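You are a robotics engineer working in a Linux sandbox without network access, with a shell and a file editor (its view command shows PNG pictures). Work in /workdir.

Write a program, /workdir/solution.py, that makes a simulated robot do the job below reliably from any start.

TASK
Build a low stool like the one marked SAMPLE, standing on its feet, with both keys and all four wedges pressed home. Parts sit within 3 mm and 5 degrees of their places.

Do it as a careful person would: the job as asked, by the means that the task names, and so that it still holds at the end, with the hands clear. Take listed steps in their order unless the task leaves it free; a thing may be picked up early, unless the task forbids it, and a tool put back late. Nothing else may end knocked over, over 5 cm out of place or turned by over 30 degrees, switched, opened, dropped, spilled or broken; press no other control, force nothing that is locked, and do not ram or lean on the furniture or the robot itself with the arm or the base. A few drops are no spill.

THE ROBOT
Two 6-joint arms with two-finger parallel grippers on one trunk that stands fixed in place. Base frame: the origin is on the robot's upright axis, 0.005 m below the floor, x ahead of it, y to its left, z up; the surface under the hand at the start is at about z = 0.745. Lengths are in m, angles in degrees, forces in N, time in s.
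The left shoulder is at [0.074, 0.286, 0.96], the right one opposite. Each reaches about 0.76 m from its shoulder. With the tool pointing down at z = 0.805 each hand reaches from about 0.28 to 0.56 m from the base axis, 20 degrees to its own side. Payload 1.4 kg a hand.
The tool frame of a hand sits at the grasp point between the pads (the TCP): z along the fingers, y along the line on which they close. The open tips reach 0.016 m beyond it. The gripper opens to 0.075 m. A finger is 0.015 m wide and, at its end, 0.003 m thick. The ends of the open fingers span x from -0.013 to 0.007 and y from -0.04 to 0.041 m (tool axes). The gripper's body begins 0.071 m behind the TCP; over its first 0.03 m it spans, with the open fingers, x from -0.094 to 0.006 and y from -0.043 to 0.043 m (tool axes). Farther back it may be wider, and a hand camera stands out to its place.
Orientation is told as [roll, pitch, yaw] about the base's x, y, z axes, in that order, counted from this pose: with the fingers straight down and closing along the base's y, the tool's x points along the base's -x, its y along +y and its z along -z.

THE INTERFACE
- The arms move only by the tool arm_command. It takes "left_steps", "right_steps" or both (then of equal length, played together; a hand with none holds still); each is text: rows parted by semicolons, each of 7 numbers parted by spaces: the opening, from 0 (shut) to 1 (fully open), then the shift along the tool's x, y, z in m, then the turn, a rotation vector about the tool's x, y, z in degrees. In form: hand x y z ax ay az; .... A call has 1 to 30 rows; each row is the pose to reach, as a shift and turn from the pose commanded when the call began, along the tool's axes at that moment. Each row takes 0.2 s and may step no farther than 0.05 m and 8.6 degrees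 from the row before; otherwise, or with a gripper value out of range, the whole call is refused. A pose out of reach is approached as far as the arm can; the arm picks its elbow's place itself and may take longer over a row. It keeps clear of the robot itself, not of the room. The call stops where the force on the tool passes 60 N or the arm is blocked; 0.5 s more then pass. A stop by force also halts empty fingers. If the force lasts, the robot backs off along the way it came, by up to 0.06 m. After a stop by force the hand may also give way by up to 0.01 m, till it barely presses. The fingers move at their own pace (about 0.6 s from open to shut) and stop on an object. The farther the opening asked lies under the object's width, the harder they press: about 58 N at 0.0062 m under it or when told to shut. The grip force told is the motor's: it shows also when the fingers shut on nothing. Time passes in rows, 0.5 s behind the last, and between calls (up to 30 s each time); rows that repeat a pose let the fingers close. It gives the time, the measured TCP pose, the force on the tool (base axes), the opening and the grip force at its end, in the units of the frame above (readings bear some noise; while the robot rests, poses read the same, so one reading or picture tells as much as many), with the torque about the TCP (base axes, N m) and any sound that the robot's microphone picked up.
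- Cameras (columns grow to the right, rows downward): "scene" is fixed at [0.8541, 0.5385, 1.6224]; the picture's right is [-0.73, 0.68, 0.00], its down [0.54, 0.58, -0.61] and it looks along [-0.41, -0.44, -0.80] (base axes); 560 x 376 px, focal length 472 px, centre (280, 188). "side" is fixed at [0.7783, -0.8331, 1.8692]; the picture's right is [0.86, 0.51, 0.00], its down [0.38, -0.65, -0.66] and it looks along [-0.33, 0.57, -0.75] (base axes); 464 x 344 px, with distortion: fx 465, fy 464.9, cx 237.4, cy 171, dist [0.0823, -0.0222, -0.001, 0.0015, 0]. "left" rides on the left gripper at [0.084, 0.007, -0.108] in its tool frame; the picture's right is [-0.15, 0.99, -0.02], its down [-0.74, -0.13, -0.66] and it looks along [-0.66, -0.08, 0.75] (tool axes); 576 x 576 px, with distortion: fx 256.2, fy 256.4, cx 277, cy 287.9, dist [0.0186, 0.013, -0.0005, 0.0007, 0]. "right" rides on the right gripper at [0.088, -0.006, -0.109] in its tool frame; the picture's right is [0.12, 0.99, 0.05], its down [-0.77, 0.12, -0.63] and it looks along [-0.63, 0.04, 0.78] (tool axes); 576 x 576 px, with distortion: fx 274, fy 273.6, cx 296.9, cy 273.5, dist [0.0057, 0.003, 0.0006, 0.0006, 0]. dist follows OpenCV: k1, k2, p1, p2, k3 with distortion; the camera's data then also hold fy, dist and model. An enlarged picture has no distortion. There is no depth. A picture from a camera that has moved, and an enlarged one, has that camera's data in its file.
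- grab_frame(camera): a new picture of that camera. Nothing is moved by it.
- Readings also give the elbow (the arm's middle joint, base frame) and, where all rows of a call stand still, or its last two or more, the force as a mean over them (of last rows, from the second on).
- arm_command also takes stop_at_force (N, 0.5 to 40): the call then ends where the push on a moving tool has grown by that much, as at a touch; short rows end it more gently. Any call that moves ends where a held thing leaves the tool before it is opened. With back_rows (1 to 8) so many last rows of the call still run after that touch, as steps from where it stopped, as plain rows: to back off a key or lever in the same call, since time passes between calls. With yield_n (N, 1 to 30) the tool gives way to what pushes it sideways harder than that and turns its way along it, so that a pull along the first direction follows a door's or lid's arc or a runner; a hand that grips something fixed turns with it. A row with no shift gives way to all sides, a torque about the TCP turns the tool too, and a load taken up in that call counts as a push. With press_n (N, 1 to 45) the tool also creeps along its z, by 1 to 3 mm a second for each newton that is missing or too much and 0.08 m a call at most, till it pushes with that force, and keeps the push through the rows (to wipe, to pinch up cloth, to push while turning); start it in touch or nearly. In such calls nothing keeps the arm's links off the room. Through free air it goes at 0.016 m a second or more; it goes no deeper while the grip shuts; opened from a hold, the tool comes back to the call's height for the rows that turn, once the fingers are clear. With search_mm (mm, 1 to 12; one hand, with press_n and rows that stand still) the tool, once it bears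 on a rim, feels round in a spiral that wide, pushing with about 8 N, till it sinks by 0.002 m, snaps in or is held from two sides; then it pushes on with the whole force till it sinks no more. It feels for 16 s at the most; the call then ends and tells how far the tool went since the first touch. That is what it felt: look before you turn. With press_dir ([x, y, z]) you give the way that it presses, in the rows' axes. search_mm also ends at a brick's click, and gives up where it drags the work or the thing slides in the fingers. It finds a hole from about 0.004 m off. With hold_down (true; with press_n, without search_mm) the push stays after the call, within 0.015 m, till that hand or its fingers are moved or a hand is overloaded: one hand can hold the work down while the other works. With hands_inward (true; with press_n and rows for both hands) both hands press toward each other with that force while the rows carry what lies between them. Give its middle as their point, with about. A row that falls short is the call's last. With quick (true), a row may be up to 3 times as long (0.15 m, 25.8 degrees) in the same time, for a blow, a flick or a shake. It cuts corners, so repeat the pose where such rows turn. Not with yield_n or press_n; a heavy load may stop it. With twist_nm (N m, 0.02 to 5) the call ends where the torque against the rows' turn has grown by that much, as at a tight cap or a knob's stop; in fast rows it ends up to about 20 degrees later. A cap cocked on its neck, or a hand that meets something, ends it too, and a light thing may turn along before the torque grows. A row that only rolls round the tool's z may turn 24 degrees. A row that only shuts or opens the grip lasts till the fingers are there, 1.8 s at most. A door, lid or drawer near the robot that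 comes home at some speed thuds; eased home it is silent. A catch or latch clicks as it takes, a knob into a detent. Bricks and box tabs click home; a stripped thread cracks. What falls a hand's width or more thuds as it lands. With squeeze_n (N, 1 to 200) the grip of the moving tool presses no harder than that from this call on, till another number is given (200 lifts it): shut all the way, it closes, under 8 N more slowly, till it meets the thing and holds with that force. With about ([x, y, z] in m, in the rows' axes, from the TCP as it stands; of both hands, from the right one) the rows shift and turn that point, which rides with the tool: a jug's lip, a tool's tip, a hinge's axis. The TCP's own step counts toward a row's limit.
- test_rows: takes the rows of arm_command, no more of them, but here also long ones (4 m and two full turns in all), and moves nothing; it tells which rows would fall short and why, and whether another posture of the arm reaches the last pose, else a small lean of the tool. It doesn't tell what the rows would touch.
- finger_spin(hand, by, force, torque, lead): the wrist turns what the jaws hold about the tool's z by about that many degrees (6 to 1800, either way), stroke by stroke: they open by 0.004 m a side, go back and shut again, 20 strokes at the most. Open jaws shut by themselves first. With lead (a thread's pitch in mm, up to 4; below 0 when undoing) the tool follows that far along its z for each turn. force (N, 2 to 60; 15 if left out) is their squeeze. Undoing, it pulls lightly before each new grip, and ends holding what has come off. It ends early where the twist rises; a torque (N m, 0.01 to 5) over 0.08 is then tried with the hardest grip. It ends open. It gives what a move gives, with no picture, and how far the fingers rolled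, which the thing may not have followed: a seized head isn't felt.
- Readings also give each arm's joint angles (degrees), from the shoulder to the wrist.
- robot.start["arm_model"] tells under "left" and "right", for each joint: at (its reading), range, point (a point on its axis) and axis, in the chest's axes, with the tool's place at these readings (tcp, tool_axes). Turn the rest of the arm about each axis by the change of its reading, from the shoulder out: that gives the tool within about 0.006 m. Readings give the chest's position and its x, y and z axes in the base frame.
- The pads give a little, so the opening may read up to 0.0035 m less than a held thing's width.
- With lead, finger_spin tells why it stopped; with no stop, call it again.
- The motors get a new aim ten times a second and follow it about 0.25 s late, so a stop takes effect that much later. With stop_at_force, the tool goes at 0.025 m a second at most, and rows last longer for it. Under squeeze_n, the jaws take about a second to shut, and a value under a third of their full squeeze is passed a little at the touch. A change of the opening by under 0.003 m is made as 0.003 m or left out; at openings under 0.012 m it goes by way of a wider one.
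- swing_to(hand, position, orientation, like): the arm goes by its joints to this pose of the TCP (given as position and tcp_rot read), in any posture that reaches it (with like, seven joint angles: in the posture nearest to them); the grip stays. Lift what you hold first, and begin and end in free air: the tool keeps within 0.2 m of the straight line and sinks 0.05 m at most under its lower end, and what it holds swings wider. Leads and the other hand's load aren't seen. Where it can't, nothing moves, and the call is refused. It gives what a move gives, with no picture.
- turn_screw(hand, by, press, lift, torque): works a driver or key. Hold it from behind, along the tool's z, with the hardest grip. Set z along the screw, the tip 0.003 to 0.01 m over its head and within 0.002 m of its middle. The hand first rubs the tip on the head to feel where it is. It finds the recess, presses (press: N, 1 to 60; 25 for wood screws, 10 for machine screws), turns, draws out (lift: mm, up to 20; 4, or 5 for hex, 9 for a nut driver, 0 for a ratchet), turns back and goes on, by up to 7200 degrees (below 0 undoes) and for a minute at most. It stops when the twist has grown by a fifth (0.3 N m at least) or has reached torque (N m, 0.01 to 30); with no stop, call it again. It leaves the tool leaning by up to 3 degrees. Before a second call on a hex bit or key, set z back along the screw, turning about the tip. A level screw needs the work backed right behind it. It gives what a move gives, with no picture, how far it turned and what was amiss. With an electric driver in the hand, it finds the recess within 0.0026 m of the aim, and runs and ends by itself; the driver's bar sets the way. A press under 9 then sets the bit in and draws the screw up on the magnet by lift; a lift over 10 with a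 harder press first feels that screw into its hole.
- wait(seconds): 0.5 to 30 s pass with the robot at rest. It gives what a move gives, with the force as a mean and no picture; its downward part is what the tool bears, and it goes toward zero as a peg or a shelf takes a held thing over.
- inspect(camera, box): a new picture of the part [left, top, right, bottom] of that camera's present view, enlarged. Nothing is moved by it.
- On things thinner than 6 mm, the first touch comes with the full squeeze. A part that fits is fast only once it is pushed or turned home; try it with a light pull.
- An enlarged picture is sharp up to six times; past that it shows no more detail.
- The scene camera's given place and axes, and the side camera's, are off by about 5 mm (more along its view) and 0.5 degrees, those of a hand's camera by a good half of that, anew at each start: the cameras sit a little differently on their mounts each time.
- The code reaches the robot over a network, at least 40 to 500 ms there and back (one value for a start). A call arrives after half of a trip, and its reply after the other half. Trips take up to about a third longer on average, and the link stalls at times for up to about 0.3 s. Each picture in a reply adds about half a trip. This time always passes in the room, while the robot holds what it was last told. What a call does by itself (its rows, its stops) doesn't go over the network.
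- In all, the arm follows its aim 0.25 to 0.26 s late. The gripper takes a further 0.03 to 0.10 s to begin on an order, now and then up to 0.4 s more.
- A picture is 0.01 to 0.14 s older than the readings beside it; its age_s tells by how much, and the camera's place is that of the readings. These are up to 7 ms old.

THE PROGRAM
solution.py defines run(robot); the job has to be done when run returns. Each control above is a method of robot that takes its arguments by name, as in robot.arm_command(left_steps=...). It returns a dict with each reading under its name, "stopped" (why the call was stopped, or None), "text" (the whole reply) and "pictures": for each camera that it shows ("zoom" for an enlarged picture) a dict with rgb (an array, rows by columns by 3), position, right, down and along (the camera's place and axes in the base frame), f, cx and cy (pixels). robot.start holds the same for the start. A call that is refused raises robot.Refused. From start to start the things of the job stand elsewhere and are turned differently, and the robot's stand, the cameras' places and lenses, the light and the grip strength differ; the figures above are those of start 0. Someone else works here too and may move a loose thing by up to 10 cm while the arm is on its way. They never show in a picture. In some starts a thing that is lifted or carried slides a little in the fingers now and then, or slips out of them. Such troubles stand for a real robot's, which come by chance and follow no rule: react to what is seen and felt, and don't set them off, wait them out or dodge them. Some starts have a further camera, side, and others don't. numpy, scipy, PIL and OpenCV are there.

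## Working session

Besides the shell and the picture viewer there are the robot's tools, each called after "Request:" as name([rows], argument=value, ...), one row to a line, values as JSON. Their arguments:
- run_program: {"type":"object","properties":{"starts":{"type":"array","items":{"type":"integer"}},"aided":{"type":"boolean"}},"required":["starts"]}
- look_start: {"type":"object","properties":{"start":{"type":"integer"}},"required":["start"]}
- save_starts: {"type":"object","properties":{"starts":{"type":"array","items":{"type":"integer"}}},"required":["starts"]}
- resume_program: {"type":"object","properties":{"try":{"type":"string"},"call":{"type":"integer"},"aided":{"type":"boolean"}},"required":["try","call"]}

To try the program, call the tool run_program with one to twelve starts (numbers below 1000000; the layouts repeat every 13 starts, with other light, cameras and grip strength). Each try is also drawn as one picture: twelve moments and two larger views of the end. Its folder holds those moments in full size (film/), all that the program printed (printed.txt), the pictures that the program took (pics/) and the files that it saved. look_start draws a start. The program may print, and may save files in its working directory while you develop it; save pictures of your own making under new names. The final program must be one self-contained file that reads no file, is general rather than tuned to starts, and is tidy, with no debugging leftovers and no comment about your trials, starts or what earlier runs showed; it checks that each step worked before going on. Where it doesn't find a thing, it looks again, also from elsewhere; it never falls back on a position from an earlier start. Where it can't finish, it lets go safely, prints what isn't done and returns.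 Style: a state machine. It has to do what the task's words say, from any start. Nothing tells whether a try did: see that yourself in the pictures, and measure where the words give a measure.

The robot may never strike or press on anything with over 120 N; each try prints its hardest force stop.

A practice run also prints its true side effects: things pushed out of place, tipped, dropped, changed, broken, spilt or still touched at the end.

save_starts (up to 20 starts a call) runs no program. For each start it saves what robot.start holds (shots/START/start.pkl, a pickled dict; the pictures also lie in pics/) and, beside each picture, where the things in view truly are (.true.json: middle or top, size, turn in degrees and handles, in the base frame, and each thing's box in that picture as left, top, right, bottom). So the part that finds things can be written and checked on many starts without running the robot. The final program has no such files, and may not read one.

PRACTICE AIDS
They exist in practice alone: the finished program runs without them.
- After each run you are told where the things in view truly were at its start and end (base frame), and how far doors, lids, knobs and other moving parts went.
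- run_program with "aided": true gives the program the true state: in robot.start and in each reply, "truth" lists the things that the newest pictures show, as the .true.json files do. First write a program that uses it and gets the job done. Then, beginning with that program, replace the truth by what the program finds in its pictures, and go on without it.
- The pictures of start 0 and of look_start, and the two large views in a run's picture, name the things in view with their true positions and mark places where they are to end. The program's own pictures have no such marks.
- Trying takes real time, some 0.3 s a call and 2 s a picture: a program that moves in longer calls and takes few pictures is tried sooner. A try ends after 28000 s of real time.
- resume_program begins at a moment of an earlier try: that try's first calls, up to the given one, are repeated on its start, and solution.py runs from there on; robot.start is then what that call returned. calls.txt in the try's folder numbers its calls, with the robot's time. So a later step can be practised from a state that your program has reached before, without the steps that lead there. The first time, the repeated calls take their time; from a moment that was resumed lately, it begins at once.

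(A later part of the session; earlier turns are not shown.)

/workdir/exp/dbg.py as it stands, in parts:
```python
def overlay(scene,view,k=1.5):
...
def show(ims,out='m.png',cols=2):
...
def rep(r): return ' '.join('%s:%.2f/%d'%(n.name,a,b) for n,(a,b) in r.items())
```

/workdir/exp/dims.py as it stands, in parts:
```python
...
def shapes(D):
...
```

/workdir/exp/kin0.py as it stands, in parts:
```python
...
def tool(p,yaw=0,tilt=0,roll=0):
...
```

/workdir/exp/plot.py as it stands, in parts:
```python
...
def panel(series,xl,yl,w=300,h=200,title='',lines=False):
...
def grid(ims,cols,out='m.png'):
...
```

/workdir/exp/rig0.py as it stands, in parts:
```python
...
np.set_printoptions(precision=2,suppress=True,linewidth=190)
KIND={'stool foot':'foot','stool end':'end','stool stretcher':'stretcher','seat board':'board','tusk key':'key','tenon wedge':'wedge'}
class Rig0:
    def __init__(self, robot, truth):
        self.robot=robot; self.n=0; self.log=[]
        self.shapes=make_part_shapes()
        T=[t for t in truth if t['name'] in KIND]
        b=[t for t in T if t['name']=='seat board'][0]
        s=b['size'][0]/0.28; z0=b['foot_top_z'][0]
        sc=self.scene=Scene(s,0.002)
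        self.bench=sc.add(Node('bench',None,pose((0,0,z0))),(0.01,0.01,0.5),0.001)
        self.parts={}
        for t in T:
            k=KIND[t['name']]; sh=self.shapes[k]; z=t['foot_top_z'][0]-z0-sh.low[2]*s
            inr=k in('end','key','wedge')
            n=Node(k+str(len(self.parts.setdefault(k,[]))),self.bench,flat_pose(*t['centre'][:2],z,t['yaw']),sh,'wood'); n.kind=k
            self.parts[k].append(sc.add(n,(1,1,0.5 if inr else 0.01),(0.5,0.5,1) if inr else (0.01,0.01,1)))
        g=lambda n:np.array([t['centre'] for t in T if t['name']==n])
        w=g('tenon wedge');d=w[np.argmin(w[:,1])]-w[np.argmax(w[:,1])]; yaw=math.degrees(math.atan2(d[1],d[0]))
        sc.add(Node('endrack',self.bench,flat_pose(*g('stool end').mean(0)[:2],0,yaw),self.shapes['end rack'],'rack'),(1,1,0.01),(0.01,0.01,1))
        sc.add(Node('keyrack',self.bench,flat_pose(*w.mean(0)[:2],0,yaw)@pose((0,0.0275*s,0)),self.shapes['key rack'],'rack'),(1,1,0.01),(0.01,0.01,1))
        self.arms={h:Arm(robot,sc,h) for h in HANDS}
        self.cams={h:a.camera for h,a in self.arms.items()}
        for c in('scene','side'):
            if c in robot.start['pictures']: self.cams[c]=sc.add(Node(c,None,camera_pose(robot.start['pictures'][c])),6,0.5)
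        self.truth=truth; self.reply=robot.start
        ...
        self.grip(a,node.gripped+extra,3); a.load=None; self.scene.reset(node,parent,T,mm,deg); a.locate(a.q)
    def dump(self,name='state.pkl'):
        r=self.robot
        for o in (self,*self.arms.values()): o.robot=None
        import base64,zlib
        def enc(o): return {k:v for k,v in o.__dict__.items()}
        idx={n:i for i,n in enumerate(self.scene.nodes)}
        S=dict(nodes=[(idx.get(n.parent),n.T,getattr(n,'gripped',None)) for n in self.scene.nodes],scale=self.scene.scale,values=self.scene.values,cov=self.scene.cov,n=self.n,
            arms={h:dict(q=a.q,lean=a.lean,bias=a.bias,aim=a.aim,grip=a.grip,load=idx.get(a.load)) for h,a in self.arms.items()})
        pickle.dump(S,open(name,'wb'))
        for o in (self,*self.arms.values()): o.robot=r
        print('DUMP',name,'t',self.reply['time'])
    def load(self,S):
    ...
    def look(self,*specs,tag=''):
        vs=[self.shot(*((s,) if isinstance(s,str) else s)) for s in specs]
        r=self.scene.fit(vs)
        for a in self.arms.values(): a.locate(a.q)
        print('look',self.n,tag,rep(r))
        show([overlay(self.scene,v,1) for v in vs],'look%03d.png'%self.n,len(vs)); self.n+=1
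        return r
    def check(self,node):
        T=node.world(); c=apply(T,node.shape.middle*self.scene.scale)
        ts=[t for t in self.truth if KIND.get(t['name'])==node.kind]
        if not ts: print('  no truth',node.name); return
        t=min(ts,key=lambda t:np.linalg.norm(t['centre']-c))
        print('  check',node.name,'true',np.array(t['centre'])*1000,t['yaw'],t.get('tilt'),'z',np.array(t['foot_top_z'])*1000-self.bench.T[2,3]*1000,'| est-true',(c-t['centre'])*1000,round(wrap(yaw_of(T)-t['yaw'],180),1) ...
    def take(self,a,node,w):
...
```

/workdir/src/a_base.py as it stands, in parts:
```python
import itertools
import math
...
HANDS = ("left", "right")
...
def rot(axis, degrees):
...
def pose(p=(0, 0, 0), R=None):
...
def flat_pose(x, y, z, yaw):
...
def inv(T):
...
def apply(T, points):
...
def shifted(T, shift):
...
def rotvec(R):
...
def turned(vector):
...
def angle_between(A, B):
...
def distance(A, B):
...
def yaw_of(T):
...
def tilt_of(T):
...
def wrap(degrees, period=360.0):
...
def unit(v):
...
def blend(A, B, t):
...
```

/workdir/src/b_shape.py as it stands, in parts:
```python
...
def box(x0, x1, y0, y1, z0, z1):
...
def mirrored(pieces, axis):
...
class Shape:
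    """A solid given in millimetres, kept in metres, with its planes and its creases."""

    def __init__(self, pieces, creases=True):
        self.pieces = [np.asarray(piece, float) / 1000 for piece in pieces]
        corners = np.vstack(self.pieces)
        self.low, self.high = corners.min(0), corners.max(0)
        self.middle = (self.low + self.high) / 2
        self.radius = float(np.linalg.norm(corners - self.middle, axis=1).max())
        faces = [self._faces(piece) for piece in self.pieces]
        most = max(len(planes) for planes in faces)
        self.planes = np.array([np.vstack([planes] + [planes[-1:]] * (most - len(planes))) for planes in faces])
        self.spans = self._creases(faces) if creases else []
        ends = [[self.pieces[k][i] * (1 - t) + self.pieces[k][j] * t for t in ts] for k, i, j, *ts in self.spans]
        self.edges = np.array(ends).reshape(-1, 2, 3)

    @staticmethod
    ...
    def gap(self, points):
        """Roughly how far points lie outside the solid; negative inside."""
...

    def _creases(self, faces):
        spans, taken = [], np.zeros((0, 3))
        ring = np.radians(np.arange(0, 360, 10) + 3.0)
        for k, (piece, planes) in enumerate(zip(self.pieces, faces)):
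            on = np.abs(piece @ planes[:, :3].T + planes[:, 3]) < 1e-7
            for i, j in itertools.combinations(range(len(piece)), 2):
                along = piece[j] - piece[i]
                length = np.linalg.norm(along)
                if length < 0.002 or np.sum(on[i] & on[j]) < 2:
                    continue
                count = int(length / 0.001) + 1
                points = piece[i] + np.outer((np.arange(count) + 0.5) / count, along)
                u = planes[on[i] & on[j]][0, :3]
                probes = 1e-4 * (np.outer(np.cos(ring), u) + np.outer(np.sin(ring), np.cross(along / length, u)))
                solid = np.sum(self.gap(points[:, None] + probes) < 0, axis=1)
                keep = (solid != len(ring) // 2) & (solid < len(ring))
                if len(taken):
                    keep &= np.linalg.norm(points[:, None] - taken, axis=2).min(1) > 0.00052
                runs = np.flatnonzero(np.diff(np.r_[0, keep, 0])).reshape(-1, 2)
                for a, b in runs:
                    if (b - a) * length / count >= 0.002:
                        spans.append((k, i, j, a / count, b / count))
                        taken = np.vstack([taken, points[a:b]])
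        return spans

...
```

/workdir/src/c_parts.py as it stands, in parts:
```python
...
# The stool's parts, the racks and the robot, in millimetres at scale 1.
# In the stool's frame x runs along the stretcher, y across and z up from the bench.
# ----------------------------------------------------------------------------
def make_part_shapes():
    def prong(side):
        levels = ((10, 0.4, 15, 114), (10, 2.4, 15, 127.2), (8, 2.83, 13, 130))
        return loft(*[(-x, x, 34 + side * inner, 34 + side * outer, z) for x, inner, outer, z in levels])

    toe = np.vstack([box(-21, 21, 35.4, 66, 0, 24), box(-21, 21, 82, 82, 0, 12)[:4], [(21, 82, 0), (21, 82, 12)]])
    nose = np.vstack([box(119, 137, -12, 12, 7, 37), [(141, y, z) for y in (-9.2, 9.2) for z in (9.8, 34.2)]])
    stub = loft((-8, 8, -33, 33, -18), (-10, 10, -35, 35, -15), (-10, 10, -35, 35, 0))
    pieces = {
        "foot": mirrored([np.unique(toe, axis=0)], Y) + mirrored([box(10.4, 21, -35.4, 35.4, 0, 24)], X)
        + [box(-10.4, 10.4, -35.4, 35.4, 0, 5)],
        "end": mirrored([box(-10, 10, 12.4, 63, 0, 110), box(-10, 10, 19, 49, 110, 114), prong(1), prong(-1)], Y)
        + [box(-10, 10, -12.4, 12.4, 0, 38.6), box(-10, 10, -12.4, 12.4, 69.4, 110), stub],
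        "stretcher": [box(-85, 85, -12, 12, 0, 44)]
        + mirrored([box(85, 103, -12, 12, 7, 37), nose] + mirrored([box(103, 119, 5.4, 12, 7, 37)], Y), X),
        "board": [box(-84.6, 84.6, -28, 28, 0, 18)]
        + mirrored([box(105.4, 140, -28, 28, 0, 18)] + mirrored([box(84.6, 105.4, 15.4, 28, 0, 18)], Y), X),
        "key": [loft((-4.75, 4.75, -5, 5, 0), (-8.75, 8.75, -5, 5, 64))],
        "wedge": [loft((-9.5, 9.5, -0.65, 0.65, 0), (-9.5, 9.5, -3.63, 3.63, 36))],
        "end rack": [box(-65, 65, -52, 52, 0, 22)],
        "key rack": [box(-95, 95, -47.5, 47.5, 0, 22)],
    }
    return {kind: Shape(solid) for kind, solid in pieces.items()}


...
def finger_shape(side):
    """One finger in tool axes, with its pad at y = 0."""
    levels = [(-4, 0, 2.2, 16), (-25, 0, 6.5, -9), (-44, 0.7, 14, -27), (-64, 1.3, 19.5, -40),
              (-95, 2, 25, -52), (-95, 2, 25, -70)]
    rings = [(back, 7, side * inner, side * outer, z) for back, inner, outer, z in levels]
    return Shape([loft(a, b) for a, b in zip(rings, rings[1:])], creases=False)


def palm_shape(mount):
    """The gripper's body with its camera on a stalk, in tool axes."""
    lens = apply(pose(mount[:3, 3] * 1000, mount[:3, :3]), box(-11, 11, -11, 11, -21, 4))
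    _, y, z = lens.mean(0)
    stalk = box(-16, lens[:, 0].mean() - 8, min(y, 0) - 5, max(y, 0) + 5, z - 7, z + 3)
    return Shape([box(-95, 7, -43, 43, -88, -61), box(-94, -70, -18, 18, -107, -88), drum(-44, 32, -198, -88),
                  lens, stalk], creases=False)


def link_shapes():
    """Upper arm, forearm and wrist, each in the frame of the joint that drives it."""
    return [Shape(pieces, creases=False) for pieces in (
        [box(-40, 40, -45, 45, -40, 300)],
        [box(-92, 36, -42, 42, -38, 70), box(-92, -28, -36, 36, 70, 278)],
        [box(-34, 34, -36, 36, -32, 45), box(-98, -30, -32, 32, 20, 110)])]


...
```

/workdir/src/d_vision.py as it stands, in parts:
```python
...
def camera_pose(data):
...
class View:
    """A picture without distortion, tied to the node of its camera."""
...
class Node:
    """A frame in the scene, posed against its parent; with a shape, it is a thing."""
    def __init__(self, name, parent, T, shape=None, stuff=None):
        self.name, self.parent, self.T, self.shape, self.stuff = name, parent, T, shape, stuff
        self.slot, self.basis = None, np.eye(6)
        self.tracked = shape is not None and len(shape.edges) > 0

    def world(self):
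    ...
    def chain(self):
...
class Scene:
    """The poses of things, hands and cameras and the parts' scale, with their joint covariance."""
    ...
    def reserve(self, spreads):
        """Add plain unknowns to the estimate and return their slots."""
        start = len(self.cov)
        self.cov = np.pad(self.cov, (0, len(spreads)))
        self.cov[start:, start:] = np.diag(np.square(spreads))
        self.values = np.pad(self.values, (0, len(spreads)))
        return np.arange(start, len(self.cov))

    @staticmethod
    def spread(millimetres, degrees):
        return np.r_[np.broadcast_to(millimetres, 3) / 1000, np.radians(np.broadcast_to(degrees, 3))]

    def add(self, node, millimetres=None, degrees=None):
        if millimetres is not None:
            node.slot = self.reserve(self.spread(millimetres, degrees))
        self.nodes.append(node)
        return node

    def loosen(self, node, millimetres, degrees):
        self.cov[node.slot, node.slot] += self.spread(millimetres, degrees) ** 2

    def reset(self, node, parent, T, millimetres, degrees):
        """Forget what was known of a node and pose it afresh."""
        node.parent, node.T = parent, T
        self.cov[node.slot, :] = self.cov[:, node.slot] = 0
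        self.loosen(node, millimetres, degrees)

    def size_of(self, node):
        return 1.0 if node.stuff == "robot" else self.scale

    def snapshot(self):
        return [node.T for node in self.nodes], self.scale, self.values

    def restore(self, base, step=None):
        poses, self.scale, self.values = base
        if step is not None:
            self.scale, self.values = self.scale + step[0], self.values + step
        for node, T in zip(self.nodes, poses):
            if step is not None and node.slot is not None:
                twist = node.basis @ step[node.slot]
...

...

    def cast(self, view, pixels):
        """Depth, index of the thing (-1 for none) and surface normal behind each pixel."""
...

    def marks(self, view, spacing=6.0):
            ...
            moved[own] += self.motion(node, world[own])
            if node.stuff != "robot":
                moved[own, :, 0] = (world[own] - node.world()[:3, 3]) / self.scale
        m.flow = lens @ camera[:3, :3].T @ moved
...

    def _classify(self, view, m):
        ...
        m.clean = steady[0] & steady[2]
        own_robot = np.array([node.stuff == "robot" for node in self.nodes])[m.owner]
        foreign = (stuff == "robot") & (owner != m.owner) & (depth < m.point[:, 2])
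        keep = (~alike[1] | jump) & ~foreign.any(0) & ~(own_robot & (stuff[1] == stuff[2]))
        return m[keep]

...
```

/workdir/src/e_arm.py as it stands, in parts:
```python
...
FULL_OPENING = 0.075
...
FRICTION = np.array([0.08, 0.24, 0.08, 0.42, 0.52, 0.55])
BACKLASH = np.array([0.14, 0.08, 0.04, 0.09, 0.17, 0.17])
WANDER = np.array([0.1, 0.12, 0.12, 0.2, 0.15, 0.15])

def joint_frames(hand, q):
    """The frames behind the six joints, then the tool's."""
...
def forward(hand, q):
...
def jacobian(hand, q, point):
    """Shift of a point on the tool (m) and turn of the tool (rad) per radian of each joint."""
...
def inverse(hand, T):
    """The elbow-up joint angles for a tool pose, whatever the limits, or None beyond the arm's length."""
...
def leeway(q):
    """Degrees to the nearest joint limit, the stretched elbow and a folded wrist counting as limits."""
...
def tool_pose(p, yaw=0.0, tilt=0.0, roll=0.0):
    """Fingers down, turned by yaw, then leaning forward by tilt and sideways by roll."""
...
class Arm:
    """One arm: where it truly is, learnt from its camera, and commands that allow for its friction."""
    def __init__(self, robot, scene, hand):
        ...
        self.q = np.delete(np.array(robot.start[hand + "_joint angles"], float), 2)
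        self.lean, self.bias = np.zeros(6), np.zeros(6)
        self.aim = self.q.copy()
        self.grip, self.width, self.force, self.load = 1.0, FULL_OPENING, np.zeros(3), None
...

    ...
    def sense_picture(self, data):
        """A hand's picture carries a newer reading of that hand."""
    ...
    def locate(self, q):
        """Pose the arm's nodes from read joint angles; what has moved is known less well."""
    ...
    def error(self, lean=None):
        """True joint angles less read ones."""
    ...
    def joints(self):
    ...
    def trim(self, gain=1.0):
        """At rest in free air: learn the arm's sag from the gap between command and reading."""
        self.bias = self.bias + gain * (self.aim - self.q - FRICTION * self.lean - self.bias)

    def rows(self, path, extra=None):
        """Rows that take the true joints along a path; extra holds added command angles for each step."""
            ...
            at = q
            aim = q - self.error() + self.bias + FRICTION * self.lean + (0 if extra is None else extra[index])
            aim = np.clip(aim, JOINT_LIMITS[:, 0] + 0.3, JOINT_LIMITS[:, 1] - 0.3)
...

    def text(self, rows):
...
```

View /workdir/m.png

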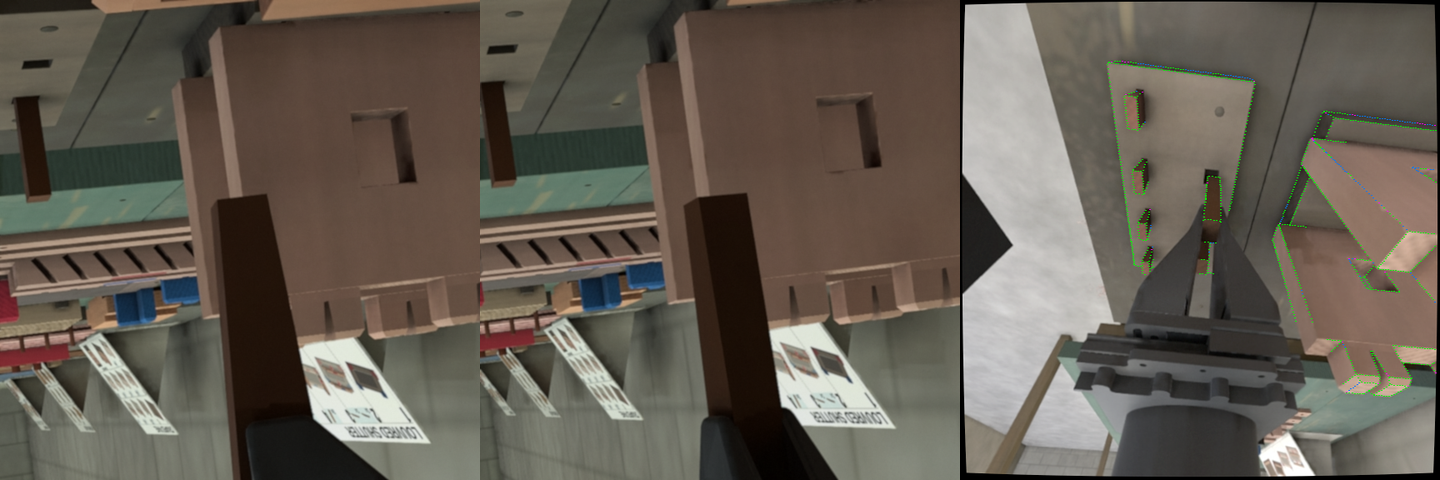

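```bash
cd /workdir && cat > t14.py <<'EOF'
import pickle,sys,re
for f in 'src/a_base.py src/b_shape.py src/c_parts.py src/d_vision.py src/e_arm.py exp/plot.py'.split(): exec(open(f).read())
np.set_printoptions(precision=2,suppress=True,linewidth=220)
ims=[]
for run,h,sl in (('008_start0','left',slice(2,19)),('009_start0','right',slice(3,150)),('009_start1','left',slice(3,150))):
    L=pickle.load(open(f'runs/{run}/log.pkl','rb'))[sl]
    G=np.array([l[h]['aim']-l[h]['q'] for l in L])
    W=np.array([-jacobian(h,l[h]['q'],forward(h,l[h]['q'])[:3,3]).T@np.r_[l[h]['f'],l[h]['m']] for l in L])
    big=run[:3]=='008'
    for j in range(6):
        k=np.polyfit(W[:,j],np.radians(G[:,j]),1); print(run,j,'K',round(1/k[0],1),'res deg',np.degrees(np.std(np.radians(G[:,j])-np.polyval(k,W[:,j]))).round(2),'tau std',W[:,j].std().round(2))
        m=np.abs(W[:,j]).max()*1.1; n=np.abs(G[:,j]).max()*1.1
        ims.append(panel([(W[:,j],G[:,j])],(-m,m),(-n,n),220,170,'J%d %.1fNm %.1fdeg'%(j+1,m,n)))
grid(ims,6)
EOF
python3 t14.py
```

```text
008_start0 0 K 979.8 res deg 0.13 tau std 0.11
008_start0 1 K 360.7 res deg 0.21 tau std 5.38
008_start0 2 K 377.9 res deg 0.24 tau std 2.7
008_start0 3 K 41.7 res deg 1.26 tau std 0.8
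008_start0 4 K 15.9 res deg 0.3 tau std 0.08
008_start0 5 K 6.2 res deg 0.24 tau std 0.06
009_start0 0 K 465.0 res deg 0.1 tau std 0.18
009_start0 1 K 650.3 res deg 0.24 tau std 0.57
009_start0 2 K -776.0 res deg 0.36 tau std 1.04
009_start0 3 K 860.7 res deg 0.43 tau std 0.84
009_start0 4 K 25.0 res deg 0.43 tau std 0.07
009_start0 5 K 8.1 res deg 0.34 tau std 0.04
009_start1 0 K 853.5 res deg 0.08 tau std 0.15
009_start1 1 K 504.5 res deg 0.23 tau std 0.39
009_start1 2 K -1553.2 res deg 0.24 tau std 0.88
009_start1 3 K 739.5 res deg 0.39 tau std 0.7
009_start1 4 K 21.7 res deg 0.36 tau std 0.07
009_start1 5 K 8.2 res deg 0.32 tau std 0.04
```

View /workdir/m.png

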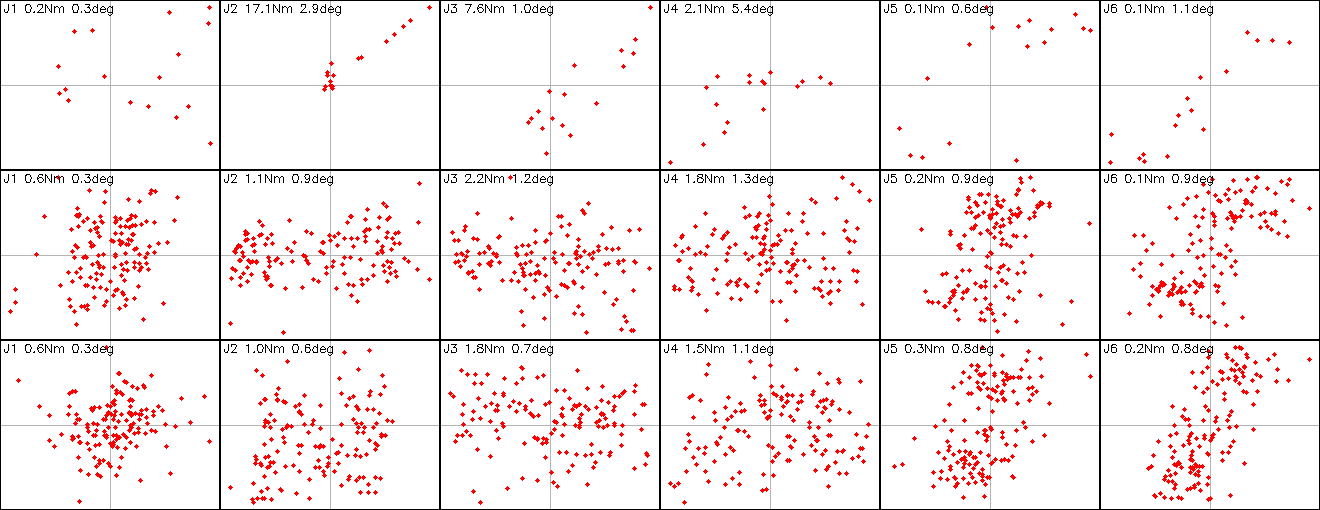

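```bash
cd /workdir && python3 - <<'EOF'
s=open('src/b_shape.py').read()
s=s.replace('''    def __init__(self, pieces, creases=True):''','''    def __init__(self, pieces, spacing=0.005, creases=True):''')
s=s.replace('''        self.spans = self._creases(faces) if creases else []
        ends = [[self.pieces[k][i] * (1 - t) + self.pieces[k][j] * t for t in ts] for k, i, j, *ts in self.spans]
        self.edges = np.array(ends).reshape(-1, 2, 3)
''','''        borders = [border for piece, planes in zip(self.pieces, faces) for border in self._borders(piece, planes)]
        self.edges = np.array(self._creases(borders) if creases else [border[:2] for border in borders])
        points = [np.linspace(a, b, int(np.linalg.norm(b - a) / spacing) + 2) for a, b in self.edges]
        self.points = np.unique(np.vstack(points).round(4), axis=0)
''')
a=s.index('    def _creases'); b=s.index('    def cast')
s=s[:a]+'''    @staticmethod
    def _borders(piece, planes):
        """The edges of a convex piece, each with the normal of one face beside it."""
        on = np.abs(piece @ planes[:, :3].T + planes[:, 3]) < 1e-7
        for i, j in itertools.combinations(range(len(piece)), 2):
            if np.linalg.norm(piece[j] - piece[i]) >= 0.002 and np.sum(on[i] & on[j]) >= 2:
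                yield piece[i], piece[j], planes[on[i] & on[j]][0, :3]

    def _creases(self, borders):
        """Those stretches of the pieces' edges where the whole solid's surface bends."""
        creases, taken = [], np.zeros((0, 3))
        ring = np.radians(np.arange(0, 360, 10) + 3.0)
        for start, end, u in borders:
            along = end - start
            length = np.linalg.norm(along)
            count = int(length / 0.001) + 1
            points = start + np.outer((np.arange(count) + 0.5) / count, along)
            probes = 1e-4 * (np.outer(np.cos(ring), u) + np.outer(np.sin(ring), np.cross(along / length, u)))
            solid = np.sum(self.gap(points[:, None] + probes) < 0, axis=1)
            keep = (solid != len(ring) // 2) & (solid < len(ring))
            if len(taken):
                keep &= np.linalg.norm(points[:, None] - taken, axis=2).min(1) > 0.00052
            for a, b in np.flatnonzero(np.diff(np.r_[0, keep, 0])).reshape(-1, 2):
                if (b - a) * length / count >= 0.002:
                    creases.append((start + along * a / count, start + along * b / count))
                    taken = np.vstack([taken, points[a:b]])
        return creases

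'''+s[b:]
s+='''

Solid = collections.namedtuple("Solid", "shape size T")


def least_gaps(points, poses, shape, size, limit):
    """For each pose, how near the points come to a shape when that pose carries them into its frame."""
    moved = (points @ poses[:, :3, :3].transpose(0, 2, 1) + poses[:, None, :3, 3]) / size
    rough = np.maximum(shape.low - moved, moved - shape.high).max(-1)
    which, point = np.nonzero(rough * size < limit)
    result = np.full(len(poses), limit)
    if len(which):
        np.minimum.at(result, which, size * np.maximum(shape.gap(moved[which, point]), rough[which, point]))
    return result


def clearances(mover, obstacles, limit):
    """For a solid with a stack of poses, the gap to the nearest obstacle at each pose, up to a limit."""
    shape, size, poses = mover
    result = np.full(len(poses), float(limit))
    centres = poses[:, :3, :3] @ (shape.middle * size) + poses[:, :3, 3]
    for other, other_size, T in obstacles:
        local = (centres - T[:3, 3]) @ T[:3, :3]
        outside = np.maximum(np.maximum(other.low * other_size - local, local - other.high * other_size), 0)
        near = np.flatnonzero(np.sum(outside ** 2, axis=1) < (shape.radius * size + limit) ** 2)
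        if len(near):
            relative = inv(T) @ poses[near]
            result[near] = np.minimum.reduce([
                result[near],
                least_gaps(shape.points * size, relative, other, other_size, limit),
                least_gaps(other.points * other_size, np.linalg.inv(relative), shape, size, limit)])
    return result


def heights(mover):
    """The lowest point of a solid at each of its poses."""
    shape, size, poses = mover
    return (poses[:, 2, :3] @ shape.corners.T * size).min(1) + poses[:, 2, 3]
'''
s=s.replace("        corners = np.vstack(self.pieces)\n","        self.corners = corners = np.vstack(self.pieces)\n")
open('src/b_shape.py','w').write(s)
s=open('src/a_base.py').read()
s=s.replace("import itertools","import collections\nimport itertools")
open('src/a_base.py','w').write(s)
s=open('src/c_parts.py').read()
s=s.replace("for a, b in zip(rings, rings[1:])], creases=False)","for a, b in zip(rings, rings[1:])], 0.005, creases=False)")
s=s.replace("lens, stalk], creases=False)","lens, stalk], 0.01, creases=False)")
s=s.replace("Shape(pieces, creases=False) for pieces in (","Shape(pieces, 0.02, creases=False) for pieces in (")
s=s[:s.index("TRUNK =")]+'''def trunk_shape():
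    return Shape([box(-110, 160, -450, 450, 815, 900), box(-80, 80, -80, 80, 0, 815), box(-90, 20, -50, 50, 900, 1500)]
                 + mirrored([box(10, 110, 250, 350, 900, 1000)], Y), 0.03, creases=False)
'''
open('src/c_parts.py','w').write(s)
s=open('src/d_vision.py').read()
s=s.replace('self.tracked = shape is not None and len(shape.edges) > 0','self.tracked = shape is not None and stuff != "robot"')
s=s.replace('''        own_robot = np.array([node.stuff == "robot" for node in self.nodes])[m.owner]
        foreign = (stuff == "robot") & (owner != m.owner) & (depth < m.point[:, 2])
        keep = (~alike[1] | jump) & ~foreign.any(0) & ~(own_robot & (stuff[1] == stuff[2]))
        return m[keep]''','''        masked = (stuff == "robot") & (depth < m.point[:, 2])
        return m[(~alike[1] | jump) & ~masked.any(0)]''')
s=s.replace('''            if node.stuff != "robot":
                moved[own, :, 0] = (world[own] - node.world()[:3, 3]) / self.scale''','''            moved[own, :, 0] = (world[own] - node.world()[:3, 3]) / self.scale''')
s=s.replace('''    def snapshot(self):''','''    def solid(self, node, T=None):
        return Solid(node.shape, self.size_of(node), node.world() if T is None else T)

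    def snapshot(self):''')
open('src/d_vision.py','w').write(s)
s=open('src/e_arm.py').read()
s=s.replace("        self.lean, self.bias = np.zeros(6), np.zeros(6)\n","        self.lean = np.zeros(6)\n")
s=s.replace('''        """At rest in free air: learn the arm's sag from the gap between command and reading."""
        self.bias = self.bias + gain * (self.aim - self.q - FRICTION * self.lean - self.bias)
''','''        """At rest in free air: correct the reckoned command by the reading."""
        self.aim = self.aim + gain * (self.q + FRICTION * self.lean - self.aim)
''')
s=s.replace("q - self.error() + self.bias + FRICTION","q - self.error() + FRICTION")
s=s.replace('''WANDER = np''','''STIFFNESS = np.array([360.0, 360.0, 370.0, 21.0, 21.0, 21.0])
WANDER = np''')
s=s.replace('''    def rows(self, path, extra=None):''','''    def yielding(self, q, force, point):
        """The angles by which the command must lead the joints for a point of the tool to push with a force."""
        return np.degrees(jacobian(self.hand, q, point)[:3].T @ force / STIFFNESS)

    def bodies(self, path, opening, carried=()):
        """The arm's solids along a path of joint angles, each with the extra room that it should get."""
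        frames = np.array([joint_frames(self.hand, q) for q in path])
        tools = frames[:, -1]
        for finger, side in zip(self.fingers, (1, -1)):
            yield Solid(finger.shape, 1.0, tools @ pose((0, side * opening / 2, 0))), 0.0
        yield Solid(self.palm.shape, 1.0, tools), 0.003
        for shape, size, T in carried:
            yield Solid(shape, size, tools @ T), 0.0
        for index, link in enumerate(self.links):
            yield Solid(link.shape, 1.0, frames[:, index + 1]), 0.008

    def solids(self, q, opening):
        return [Solid(shape, size, T[0]) for (shape, size, T), _ in self.bodies([q], opening)]

    def rows(self, path, extra=None):''')
open('src/e_arm.py','w').write(s)
EOF
cat > src/f_rig.py <<'EOF'


# ----------------------------------------------------------------------------
# The robot as a whole: looking, and moving without touching what it shouldn't
# ----------------------------------------------------------------------------


class Setback(Exception):
    """A step didn't go as planned; the job takes stock and tries again."""


def straight(hand, A, B, step):
    """Joint angles along the straight way from one tool pose to another, or None if it leaves the reach."""
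    count = int(max(distance(A, B), angle_between(A, B) * 0.004) / step) + 1
    path = [inverse(hand, blend(A, B, t)) for t in np.arange(1, count + 1) / count]
    return path if min(map(leeway, path)) > -2 else None


def between(hand, start, goal, step=0.015):
    """Evenly spaced joint angles from start to goal."""
    span = np.abs(goal - start) @ np.radians([0.55, 0.5, 0.4, 0.3, 0.25, 0.15])
    return np.linspace(start, goal, int(span / step) + 2)[1:]


class Rig:
    def __init__(self, robot):
        self.robot = robot
        self.scene = Scene(0.96, 0.03)
        self.bench = self.scene.add(Node("bench", None, pose((0, 0, 0.74))), (0.001, 0.001, 10), 0.001)
        self.arms = {hand: Arm(robot, self.scene, hand) for hand in HANDS}
        self.cameras = {hand: arm.camera for hand, arm in self.arms.items()}
        for name, data in robot.start["pictures"].items():
            if name not in HANDS:
                self.cameras[name] = self.scene.add(Node(name, None, camera_pose(data)), (5, 5, 8), 0.5)
        self.fixed_cameras = [name for name in self.cameras if name not in HANDS]
        self.trunk = Solid(trunk_shape(), 1.0, np.eye(4))
        self.random = np.random.default_rng(1)

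    # -- looking -------------------------------------------------------------

    def picture(self, name, point=None, span=0.1):
        """A view from a camera; with a point, enlarged to show a span around it."""
        if point is None:
            data = self.robot.grab_frame(camera=name)["pictures"][name]
        else:
            lens = self.robot.start["pictures"][name]
            size = np.array(lens["rgb"].shape[1::-1])
            x, y, depth = apply(inv(self.cameras[name].world()), point)
            depth = max(depth, 0.03)
            half = size / 2 * np.clip(span * lens["f"] / depth / size.min(), 1 / 6, 0.95)
            middle = np.clip((lens["cx"] + lens["f"] * x / depth, lens["cy"] + lens["f"] * y / depth), half, size - half)
            corners = [int(v) for v in (*(middle - half), *(middle + half))]
            data = self.robot.inspect(camera=name, box=corners)["pictures"]["zoom"]
        if name in self.arms:
            self.arms[name].sense_picture(data)
        return View(data, self.cameras[name])

    def fit(self, views):
        report = self.scene.fit(views)
        for arm in self.arms.values():
            arm.locate(arm.q)
        return report

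    # -- room ----------------------------------------------------------------

    def floor(self):
        return self.bench.T[2, 3]

    def things(self, without=()):
        """The solids of all things that no hand carries, but for some."""
        away = set(without) | {arm.tool for arm in self.arms.values()}
        return [self.scene.solid(node) for node in self.scene.nodes
                if node.shape is not None and node.stuff != "robot" and away.isdisjoint(node.chain())]

    def carried(self, arm):
        """The solids that ride with a hand, in its tool's axes."""
        return [self.scene.solid(node, inv(arm.tool.T) @ node.world()) for node in self.scene.nodes
                if node.tracked and arm.tool in node.chain()]

    def partner(self, arm):
        """The solids of the other arm and of what it carries."""
        other = self.arms["left" if arm.hand == "right" else "right"]
        loads = [Solid(shape, size, other.tool.T @ T) for shape, size, T in self.carried(other)]
        return other.solids(other.joints(), other.width) + loads

    def room(self, arm, path, opening, obstacles, carried=(), limit=0.02):
        """The gap between an arm and the obstacles, the bench and the trunk at each of some joint angles."""
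        result = np.full(len(path), limit)
        for body, extra in arm.bodies(path, opening, carried):
            others = obstacles if body.shape is arm.links[0].shape else obstacles + [self.trunk]
            gaps = np.minimum(clearances(body, others, limit + extra), heights(body) - self.floor())
            result = np.minimum(result, gaps - extra)
        return result

    def route(self, arm, goal):
        """Joint angles that lead an arm freely to a goal, or None."""
        hand, start = arm.hand, arm.joints()
        obstacles, carried = self.things() + self.partner(arm), self.carried(arm)
        opening = arm.load.gripped if arm.load else max(arm.width, arm.grip * FULL_OPENING)
        ends = [forward(hand, q) for q in (start, goal)]
        at_ends = self.room(arm, [start, goal], opening, obstacles, carried, 0.03)

        def is_free(a, b, margin):
            path = between(hand, a, b)
            for part in (path[2::5], path):
                tools = [forward(hand, q) for q in part]
                need = np.min([[gap - 0.002 + 0.15 * distance(T, end) for T in tools] for gap, end in zip(at_ends, ends)], axis=0)
                if len(part) and np.any(self.room(arm, part, opening, obstacles, carried, margin) < np.minimum(need, margin) - 1e-6):
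                    return False
            return True

        for margin in (0.025, 0.012):
            for stops in self._detours(hand, start, goal, ends):
                legs = list(zip([start] + stops, stops + [goal]))
                if all(is_free(a, b, margin) for a, b in sorted(legs, key=lambda leg: -np.abs(leg[1] - leg[0]).sum())):
                    return stops + [goal]
        return None

    def _detours(self, hand, start, goal, ends):
        """Lists of stops on the way, the plainest first."""
        def raised(q, T, lift):
            for tilt in (0, 15, 30, 45):
                axis = np.cross(unit((T[:3, 3] - joint_frames(hand, q)[0, :3, 3]) * (1, 1, 0)), Z)
                higher = inverse(hand, pose(T[:3, 3] + lift * Z, rot(axis, tilt) @ T[:3, :3]))
                if leeway(higher) > 2:
                    return higher
            return q

        yield []
        low = min(T[2, 3] for T in ends)
        for level in low + np.array([0.04, 0.08, 0.12, 0.17, 0.22, 0.28]):
            yield [raised(q, T, level - T[2, 3]) for q, T in zip((start, goal), ends) if level > T[2, 3]]
        for _ in range(30):
            first, last = (raised(q, T, self.random.uniform(0.02, 0.16)) for q, T in zip((start, goal), ends))
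            middle = (first + last) / 2 + self.random.normal((0, -20, 5, 0, 0, 0), (15, 15, 20, 20, 10, 30))
            if leeway(middle) > 4:
                yield [first, middle, last]

    # -- moving --------------------------------------------------------------

    def sense(self, reply):
        for arm in self.arms.values():
            arm.sense(reply)

    def play(self, plans, hold=0, **options):
        """Send each arm's rows, then hold the last ones; a stop on the way is a setback."""
        count = max(map(len, plans.values())) + hold
        for first in range(0, count, 30):
            span = range(first, min(first + 30, count))
            parts = {arm: [rows[min(i, len(rows) - 1)] for i in span] for arm, rows in plans.items()}
            reply = self.robot.arm_command(**{arm.hand + "_steps": arm.text(rows) for arm, rows in parts.items()}, **options)
            for arm, rows in parts.items():
                arm.aim, arm.lean = rows[-1]
            self.sense(reply)
            if reply["stopped"]:
                for arm in parts:
                    arm.trim()
                raise Setback("the arm was stopped: %s" % reply["stopped"])

    def travel(self, arm, goal):
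        """Take an arm through free air to joint angles."""
        stops = None if goal is None else self.route(arm, goal)
        if stops is None:
            raise Setback("no free way for the %s arm" % arm.hand)
        self.play({arm: arm.rows([q for stop in stops for q in (stop, stop)])}, 2)
        arm.trim(0.8)

    def glide(self, arm, T, step=0.012, hold=2, force=None):
        """Move a tool straight to a pose; with a force, lean on whatever it meets there with that force."""
        path = straight(arm.hand, arm.tool.T, T, step)
        if path is None:
            raise Setback("a pose is beyond the %s arm's reach" % arm.hand)
        extra = None
        if force is not None:
            extra = np.outer(np.arange(1, len(path) + 1) / len(path), arm.yielding(path[-1], force, T[:3, 3]))
        self.play({arm: arm.rows(path, extra)}, hold)

    def settle(self, arm, T, tolerance, tries=4):
        """In free air, repeat a move till the tool is within a tolerance of its pose."""
        for attempt in range(tries):
            arm.trim(1 / (attempt + 1.6))
            if distance(arm.tool.T, T) < tolerance and angle_between(arm.tool.T, T) < 0.7:
                return
            self.glide(arm, T)

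    def set_grip(self, arm, opening, hold=3):
        arm.grip = min(1.0, opening / FULL_OPENING)
        self.play({arm: [(arm.aim, arm.lean)]}, hold)
EOF
cat > exp/rig1.py <<'EOF'


import pickle,time
np.set_printoptions(precision=2,suppress=True,linewidth=190)
KIND={'stool foot':'foot','stool end':'end','stool stretcher':'stretcher','seat board':'board','tusk key':'key','tenon wedge':'wedge'}
class Spy:
    def __init__(s,robot): s._r=robot; s.start=robot.start; s.truth=robot.start.get('truth'); s.last=robot.start; s.n=0
    def __getattr__(s,k):
        def f(**kw):
            r=getattr(s._r,k)(**kw); s.n+=1
            if r.get('truth'): s.truth=r['truth']
            if 'left_position' in r: s.last=r
            for l in r['text'].split('\n'):
                if not l.startswith(('time','left_','right_','chest','left joints','right joints','truth')) and 'left_position' in r and l.strip(): print('   >>',l[:300])
            return r
        return f
class Lab(Rig):
    def __init__(self, robot, truth=None):
        Rig.__init__(self,Spy(robot)); truth=truth or robot.start['truth']; self.n=0
        self.shapes=make_part_shapes(); sc=self.scene
        T=[t for t in truth if t['name'] in KIND]
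        b=[t for t in T if t['name']=='seat board'][0]
        s=sc.scale=b['size'][0]/0.28; z0=b['foot_top_z'][0]; sc.cov[0,0]=0.003**2
        sc.reset(self.bench,None,pose((0,0,z0)),(0.01,0.01,0.5),0.001)
        self.parts={}
        for t in T:
            k=KIND[t['name']]; sh=self.shapes[k]; z=t['foot_top_z'][0]-z0-sh.low[2]*s
            inr=k in('end','key','wedge')
            n=Node(k+str(len(self.parts.setdefault(k,[]))),self.bench,flat_pose(*t['centre'][:2],z,t['yaw']),sh,'wood'); n.kind=k
            self.parts[k].append(sc.add(n,(1,1,0.5 if inr else 0.01),(0.5,0.5,1) if inr else (0.01,0.01,1)))
        g=lambda n:np.array([t['centre'] for t in T if t['name']==n])
        w=g('tenon wedge');d=w[np.argmin(w[:,1])]-w[np.argmax(w[:,1])]; yaw=math.degrees(math.atan2(d[1],d[0]))
        sc.add(Node('endrack',self.bench,flat_pose(*g('stool end').mean(0)[:2],0,yaw),self.shapes['end rack'],'rack'),(1,1,0.01),(0.01,0.01,1))
        sc.add(Node('keyrack',self.bench,flat_pose(*w.mean(0)[:2],0,yaw)@pose((0,0.0275*s,0)),self.shapes['key rack'],'rack'),(1,1,0.01),(0.01,0.01,1))
    def go(self,a,T): self.travel(a,inverse(a.hand,T))
    def off(self,a,T):
        return np.r_[(a.tool.T[:3,3]-T[:3,3])*1000,np.degrees(rotvec(a.tool.T[:3,:3]@T[:3,:3].T))]
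    def at(self,node,p=(0,0,0)): return apply(node.world(),np.array(p)/1000*self.scene.scale)
    def rel(self,p,yaw=0,tilt=0): return tool_pose(np.array(p)/1000*self.scene.scale,yaw,tilt)
    def mm(self,*p,yaw=0): return flat_pose(*(np.array(p)/1000*self.scene.scale),yaw)
    def best(self,a,frames,G):
        return max([G,pose(R=rot(Z,180))@G],key=lambda G:min(leeway(inverse(a.hand,F@G)) for F in frames))
    def look(self,*specs,tag='',quiet=False):
        vs=[self.picture(*((s,) if isinstance(s,str) else s)) for s in specs]
        r=self.fit(vs)
        if not quiet: print('look',self.n,tag,rep({n:v for n,v in r.items() if v[0]<0.7 and v[1]>5}))
        show([overlay(self.scene,v,1) for v in vs],'look%03d.png'%self.n,len(vs)); self.n+=1
        return r
    def true(self,node):
        c=apply(node.world(),node.shape.middle*self.scene.scale)
        ts=[t for t in self.robot.truth if KIND.get(t['name'])==node.kind]
        return (min(ts,key=lambda t:np.linalg.norm(t['centre']-c)) if ts else None),c
    def check(self,node):
        t,c=self.true(node); T=node.world()
        if not t: print('  no truth',node.name); return
        print('  check',node.name,'true',np.array(t['centre'])*1000,t['yaw'],t.get('tilt'),'z',np.array(t['foot_top_z'])*1000-self.floor()*1000,'| est-true',(c-t['centre'])*1000,round(wrap(yaw_of(T)-t['yaw'],180),1),round(tilt_of(T),1))
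    def take(self,a,node,w):
        self.set_grip(a,0,5); T=inv(a.tool.T)@node.world(); k=int(np.abs(T[1,:3]).argmax()); m=node.shape.middle*self.scene.scale
        v=T[:3,k]*np.sign(T[1,k]); R=turned(np.cross(v,Y))@T[:3,:3]; p=apply(T,m)*(1,0,1)-R@m
        self.scene.reset(node,a.tool,pose(p,R),np.where(np.arange(3)==k,0.5,2),np.where(np.arange(3)==k,2.5,0.4)); node.gripped=w*self.scene.scale; a.load=node; a.locate(a.q)
    def pick(self,a,node,G,w,lift=0.05,opening=None,hover=0.05):
        a.grip=min(1,(opening or w+0.02)/FULL_OPENING)
        self.go(a,shifted(node.world()@G,(0,0,hover))); self.look(a.hand,tag='pick')
        T=shifted(node.world()@G,(0,0,0.012)); self.glide(a,T); self.look(a.hand,tag='pick2')
        T=node.world()@G; a.trim(.5); self.glide(a,T,0.006); self.settle(a,T,0.002,3)
        self.take(a,node,w); print('  width',a.width)
        self.glide(a,shifted(T,(0,0,lift)),0.012,3); self.look(a.hand,tag='lifted'); self.check(node); a.trim(.7)
    def tool_for(self,node,W): return W@inv(node.T)
    def put(self,a,node,W,hover=0.04):
        self.go(a,shifted(self.tool_for(node,W),(0,0,hover))); self.look(a.hand,tag='put')
        self.glide(a,shifted(self.tool_for(node,W),(0,0,0.005))); self.settle(a,shifted(self.tool_for(node,W),(0,0,0.005)),0.002,3)
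        self.glide(a,shifted(self.tool_for(node,W),(0,0,-0.003)),0.004); print('  put',self.off(a,self.tool_for(node,W)),a.force)
        N=inv(self.bench.world())@node.world()
        self.release(a,node,self.bench,flat_pose(*N[:2,3],0,yaw_of(N)),(2,2,.01),(.01,.01,2))
        self.glide(a,shifted(a.tool.T,(0,0,hover)),0.015); self.look(a.hand,tag='left it'); self.check(node)
    def release(self,a,node,parent,T,mm,deg,extra=0.016):
        self.set_grip(a,node.gripped+extra,3); a.load=None; self.scene.reset(node,parent,T,mm,deg); a.locate(a.q)
    def rest(self,a): self.go(a,tool_pose((0.27,0.36 if a.hand=='left' else -0.36,1.02),0,15))
    def dump(self,name='state.pkl'):
        idx={n:i for i,n in enumerate(self.scene.nodes)}
        S=dict(nodes=[(idx.get(n.parent),n.T,getattr(n,'gripped',None)) for n in self.scene.nodes],scale=self.scene.scale,values=self.scene.values,cov=self.scene.cov,n=self.n,
            arms={h:dict(q=a.q,lean=a.lean,aim=a.aim,grip=a.grip,width=a.width,load=idx.get(a.load)) for h,a in self.arms.items()})
        pickle.dump(S,open(name,'wb')); print('DUMP',name,'call',self.robot.n)
    def load(self,S):
        N=self.scene.nodes
        for n,(p,T,w) in zip(N,S['nodes']): n.parent=None if p is None else N[p]; n.T=T; n.gripped=w
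        self.scene.scale,self.scene.values,self.scene.cov,self.n=S['scale'],S['values'],S['cov'],S['n']
        for h,d in S['arms'].items():
            a=self.arms[h]; a.__dict__.update(d); a.load=None if d['load'] is None else N[d['load']]; a.locate(a.q)
EOF
cat > mkx.sh <<'EOF'
#!/bin/bash
cd /workdir; ./mk.sh src/a_base.py src/b_shape.py src/c_parts.py src/d_vision.py src/e_arm.py src/f_rig.py exp/dbg.py exp/rig1.py "$@"
EOF
cat > exp/e10.py <<'EOF'
def run(robot):
    g=Lab(robot); L,R=g.arms['left'],g.arms['right']; P=g.parts
    t=time.time()
    g.rest(R); g.rest(L); g.look('left','scene'); g.look('right')
    st=P['stretcher'][0]; k=P['key'][0]
    radial=abs(wrap(yaw_of(st.world()),180))<45
    G=g.best(R,[k.world()],g.rel((0,0,62),0,0) if radial else g.rel((0,0,64),90,20))
    g.pick(R,k,G,0.01 if radial else 0.0165,0.07)
    C=[g.mm(x,0,37,yaw=y) for x in (111,-111) for y in (0,180)]
    F=max(C,key=lambda F:leeway(inverse('right',g.tool_for(k,st.world()@F))))
    def goal(dz,dy=0,roll=0): return g.tool_for(k,st.world()@F@pose((0,dy/1000,dz/1000),rot(X,roll)))
    def state():
        T=inv(st.world()@F)@k.world(); return np.r_[T[:3,3]*1000,np.degrees(rotvec(T))]
    g.go(R,goal(25))
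    def look(): g.look('right',('right',apply(st.world()@F,(0,0,0)),0.07),quiet=True)
    for trial in range(10):
        g.scene.loosen(st,(1,1,0),(0,0,1)); g.scene.loosen(k,0.3,0.5); look()
        g.glide(R,goal(3),0.006); look(); g.settle(R,goal(3),0.001); print(trial,'hover',state(),R.force)
        g.glide(R,goal(-5),0.002); print('   down',state(),R.force)
        if state()[2]>-2.5:
            if trial%2:
                g.glide(R,goal(-1.5),0.002)
                try: g.play({R:[(R.aim,R.lean)]},4,press_n=8,search_mm=4,press_dir=(R.tool.T[:3,:3].T@-Z).tolist())
                except Setback as e: print(e)
                print('   search',state(),R.force,g.robot.last['time'])
            else:
                for dy in (4,-4,7,-7):
                    A=forward('right',R.aim)
                    path=[inverse('right',goal(-4,y)) for y in np.linspace(0,dy,6)]
                    g.play({R:R.rows(path)},1); print('   sweep',dy,state(),R.force)
                    if state()[2]<-2.5: break
            g.scene.loosen(st,(1,1,0),(0,0,1)); g.scene.loosen(k,0.3,1); look(); print('   seen',state()); g.check(st)
        g.glide(R,goal(25),0.008); R.trim()
    print(time.time()-t)
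EOF
./mkx.sh exp/e10.py
```

```text
(no output)
```

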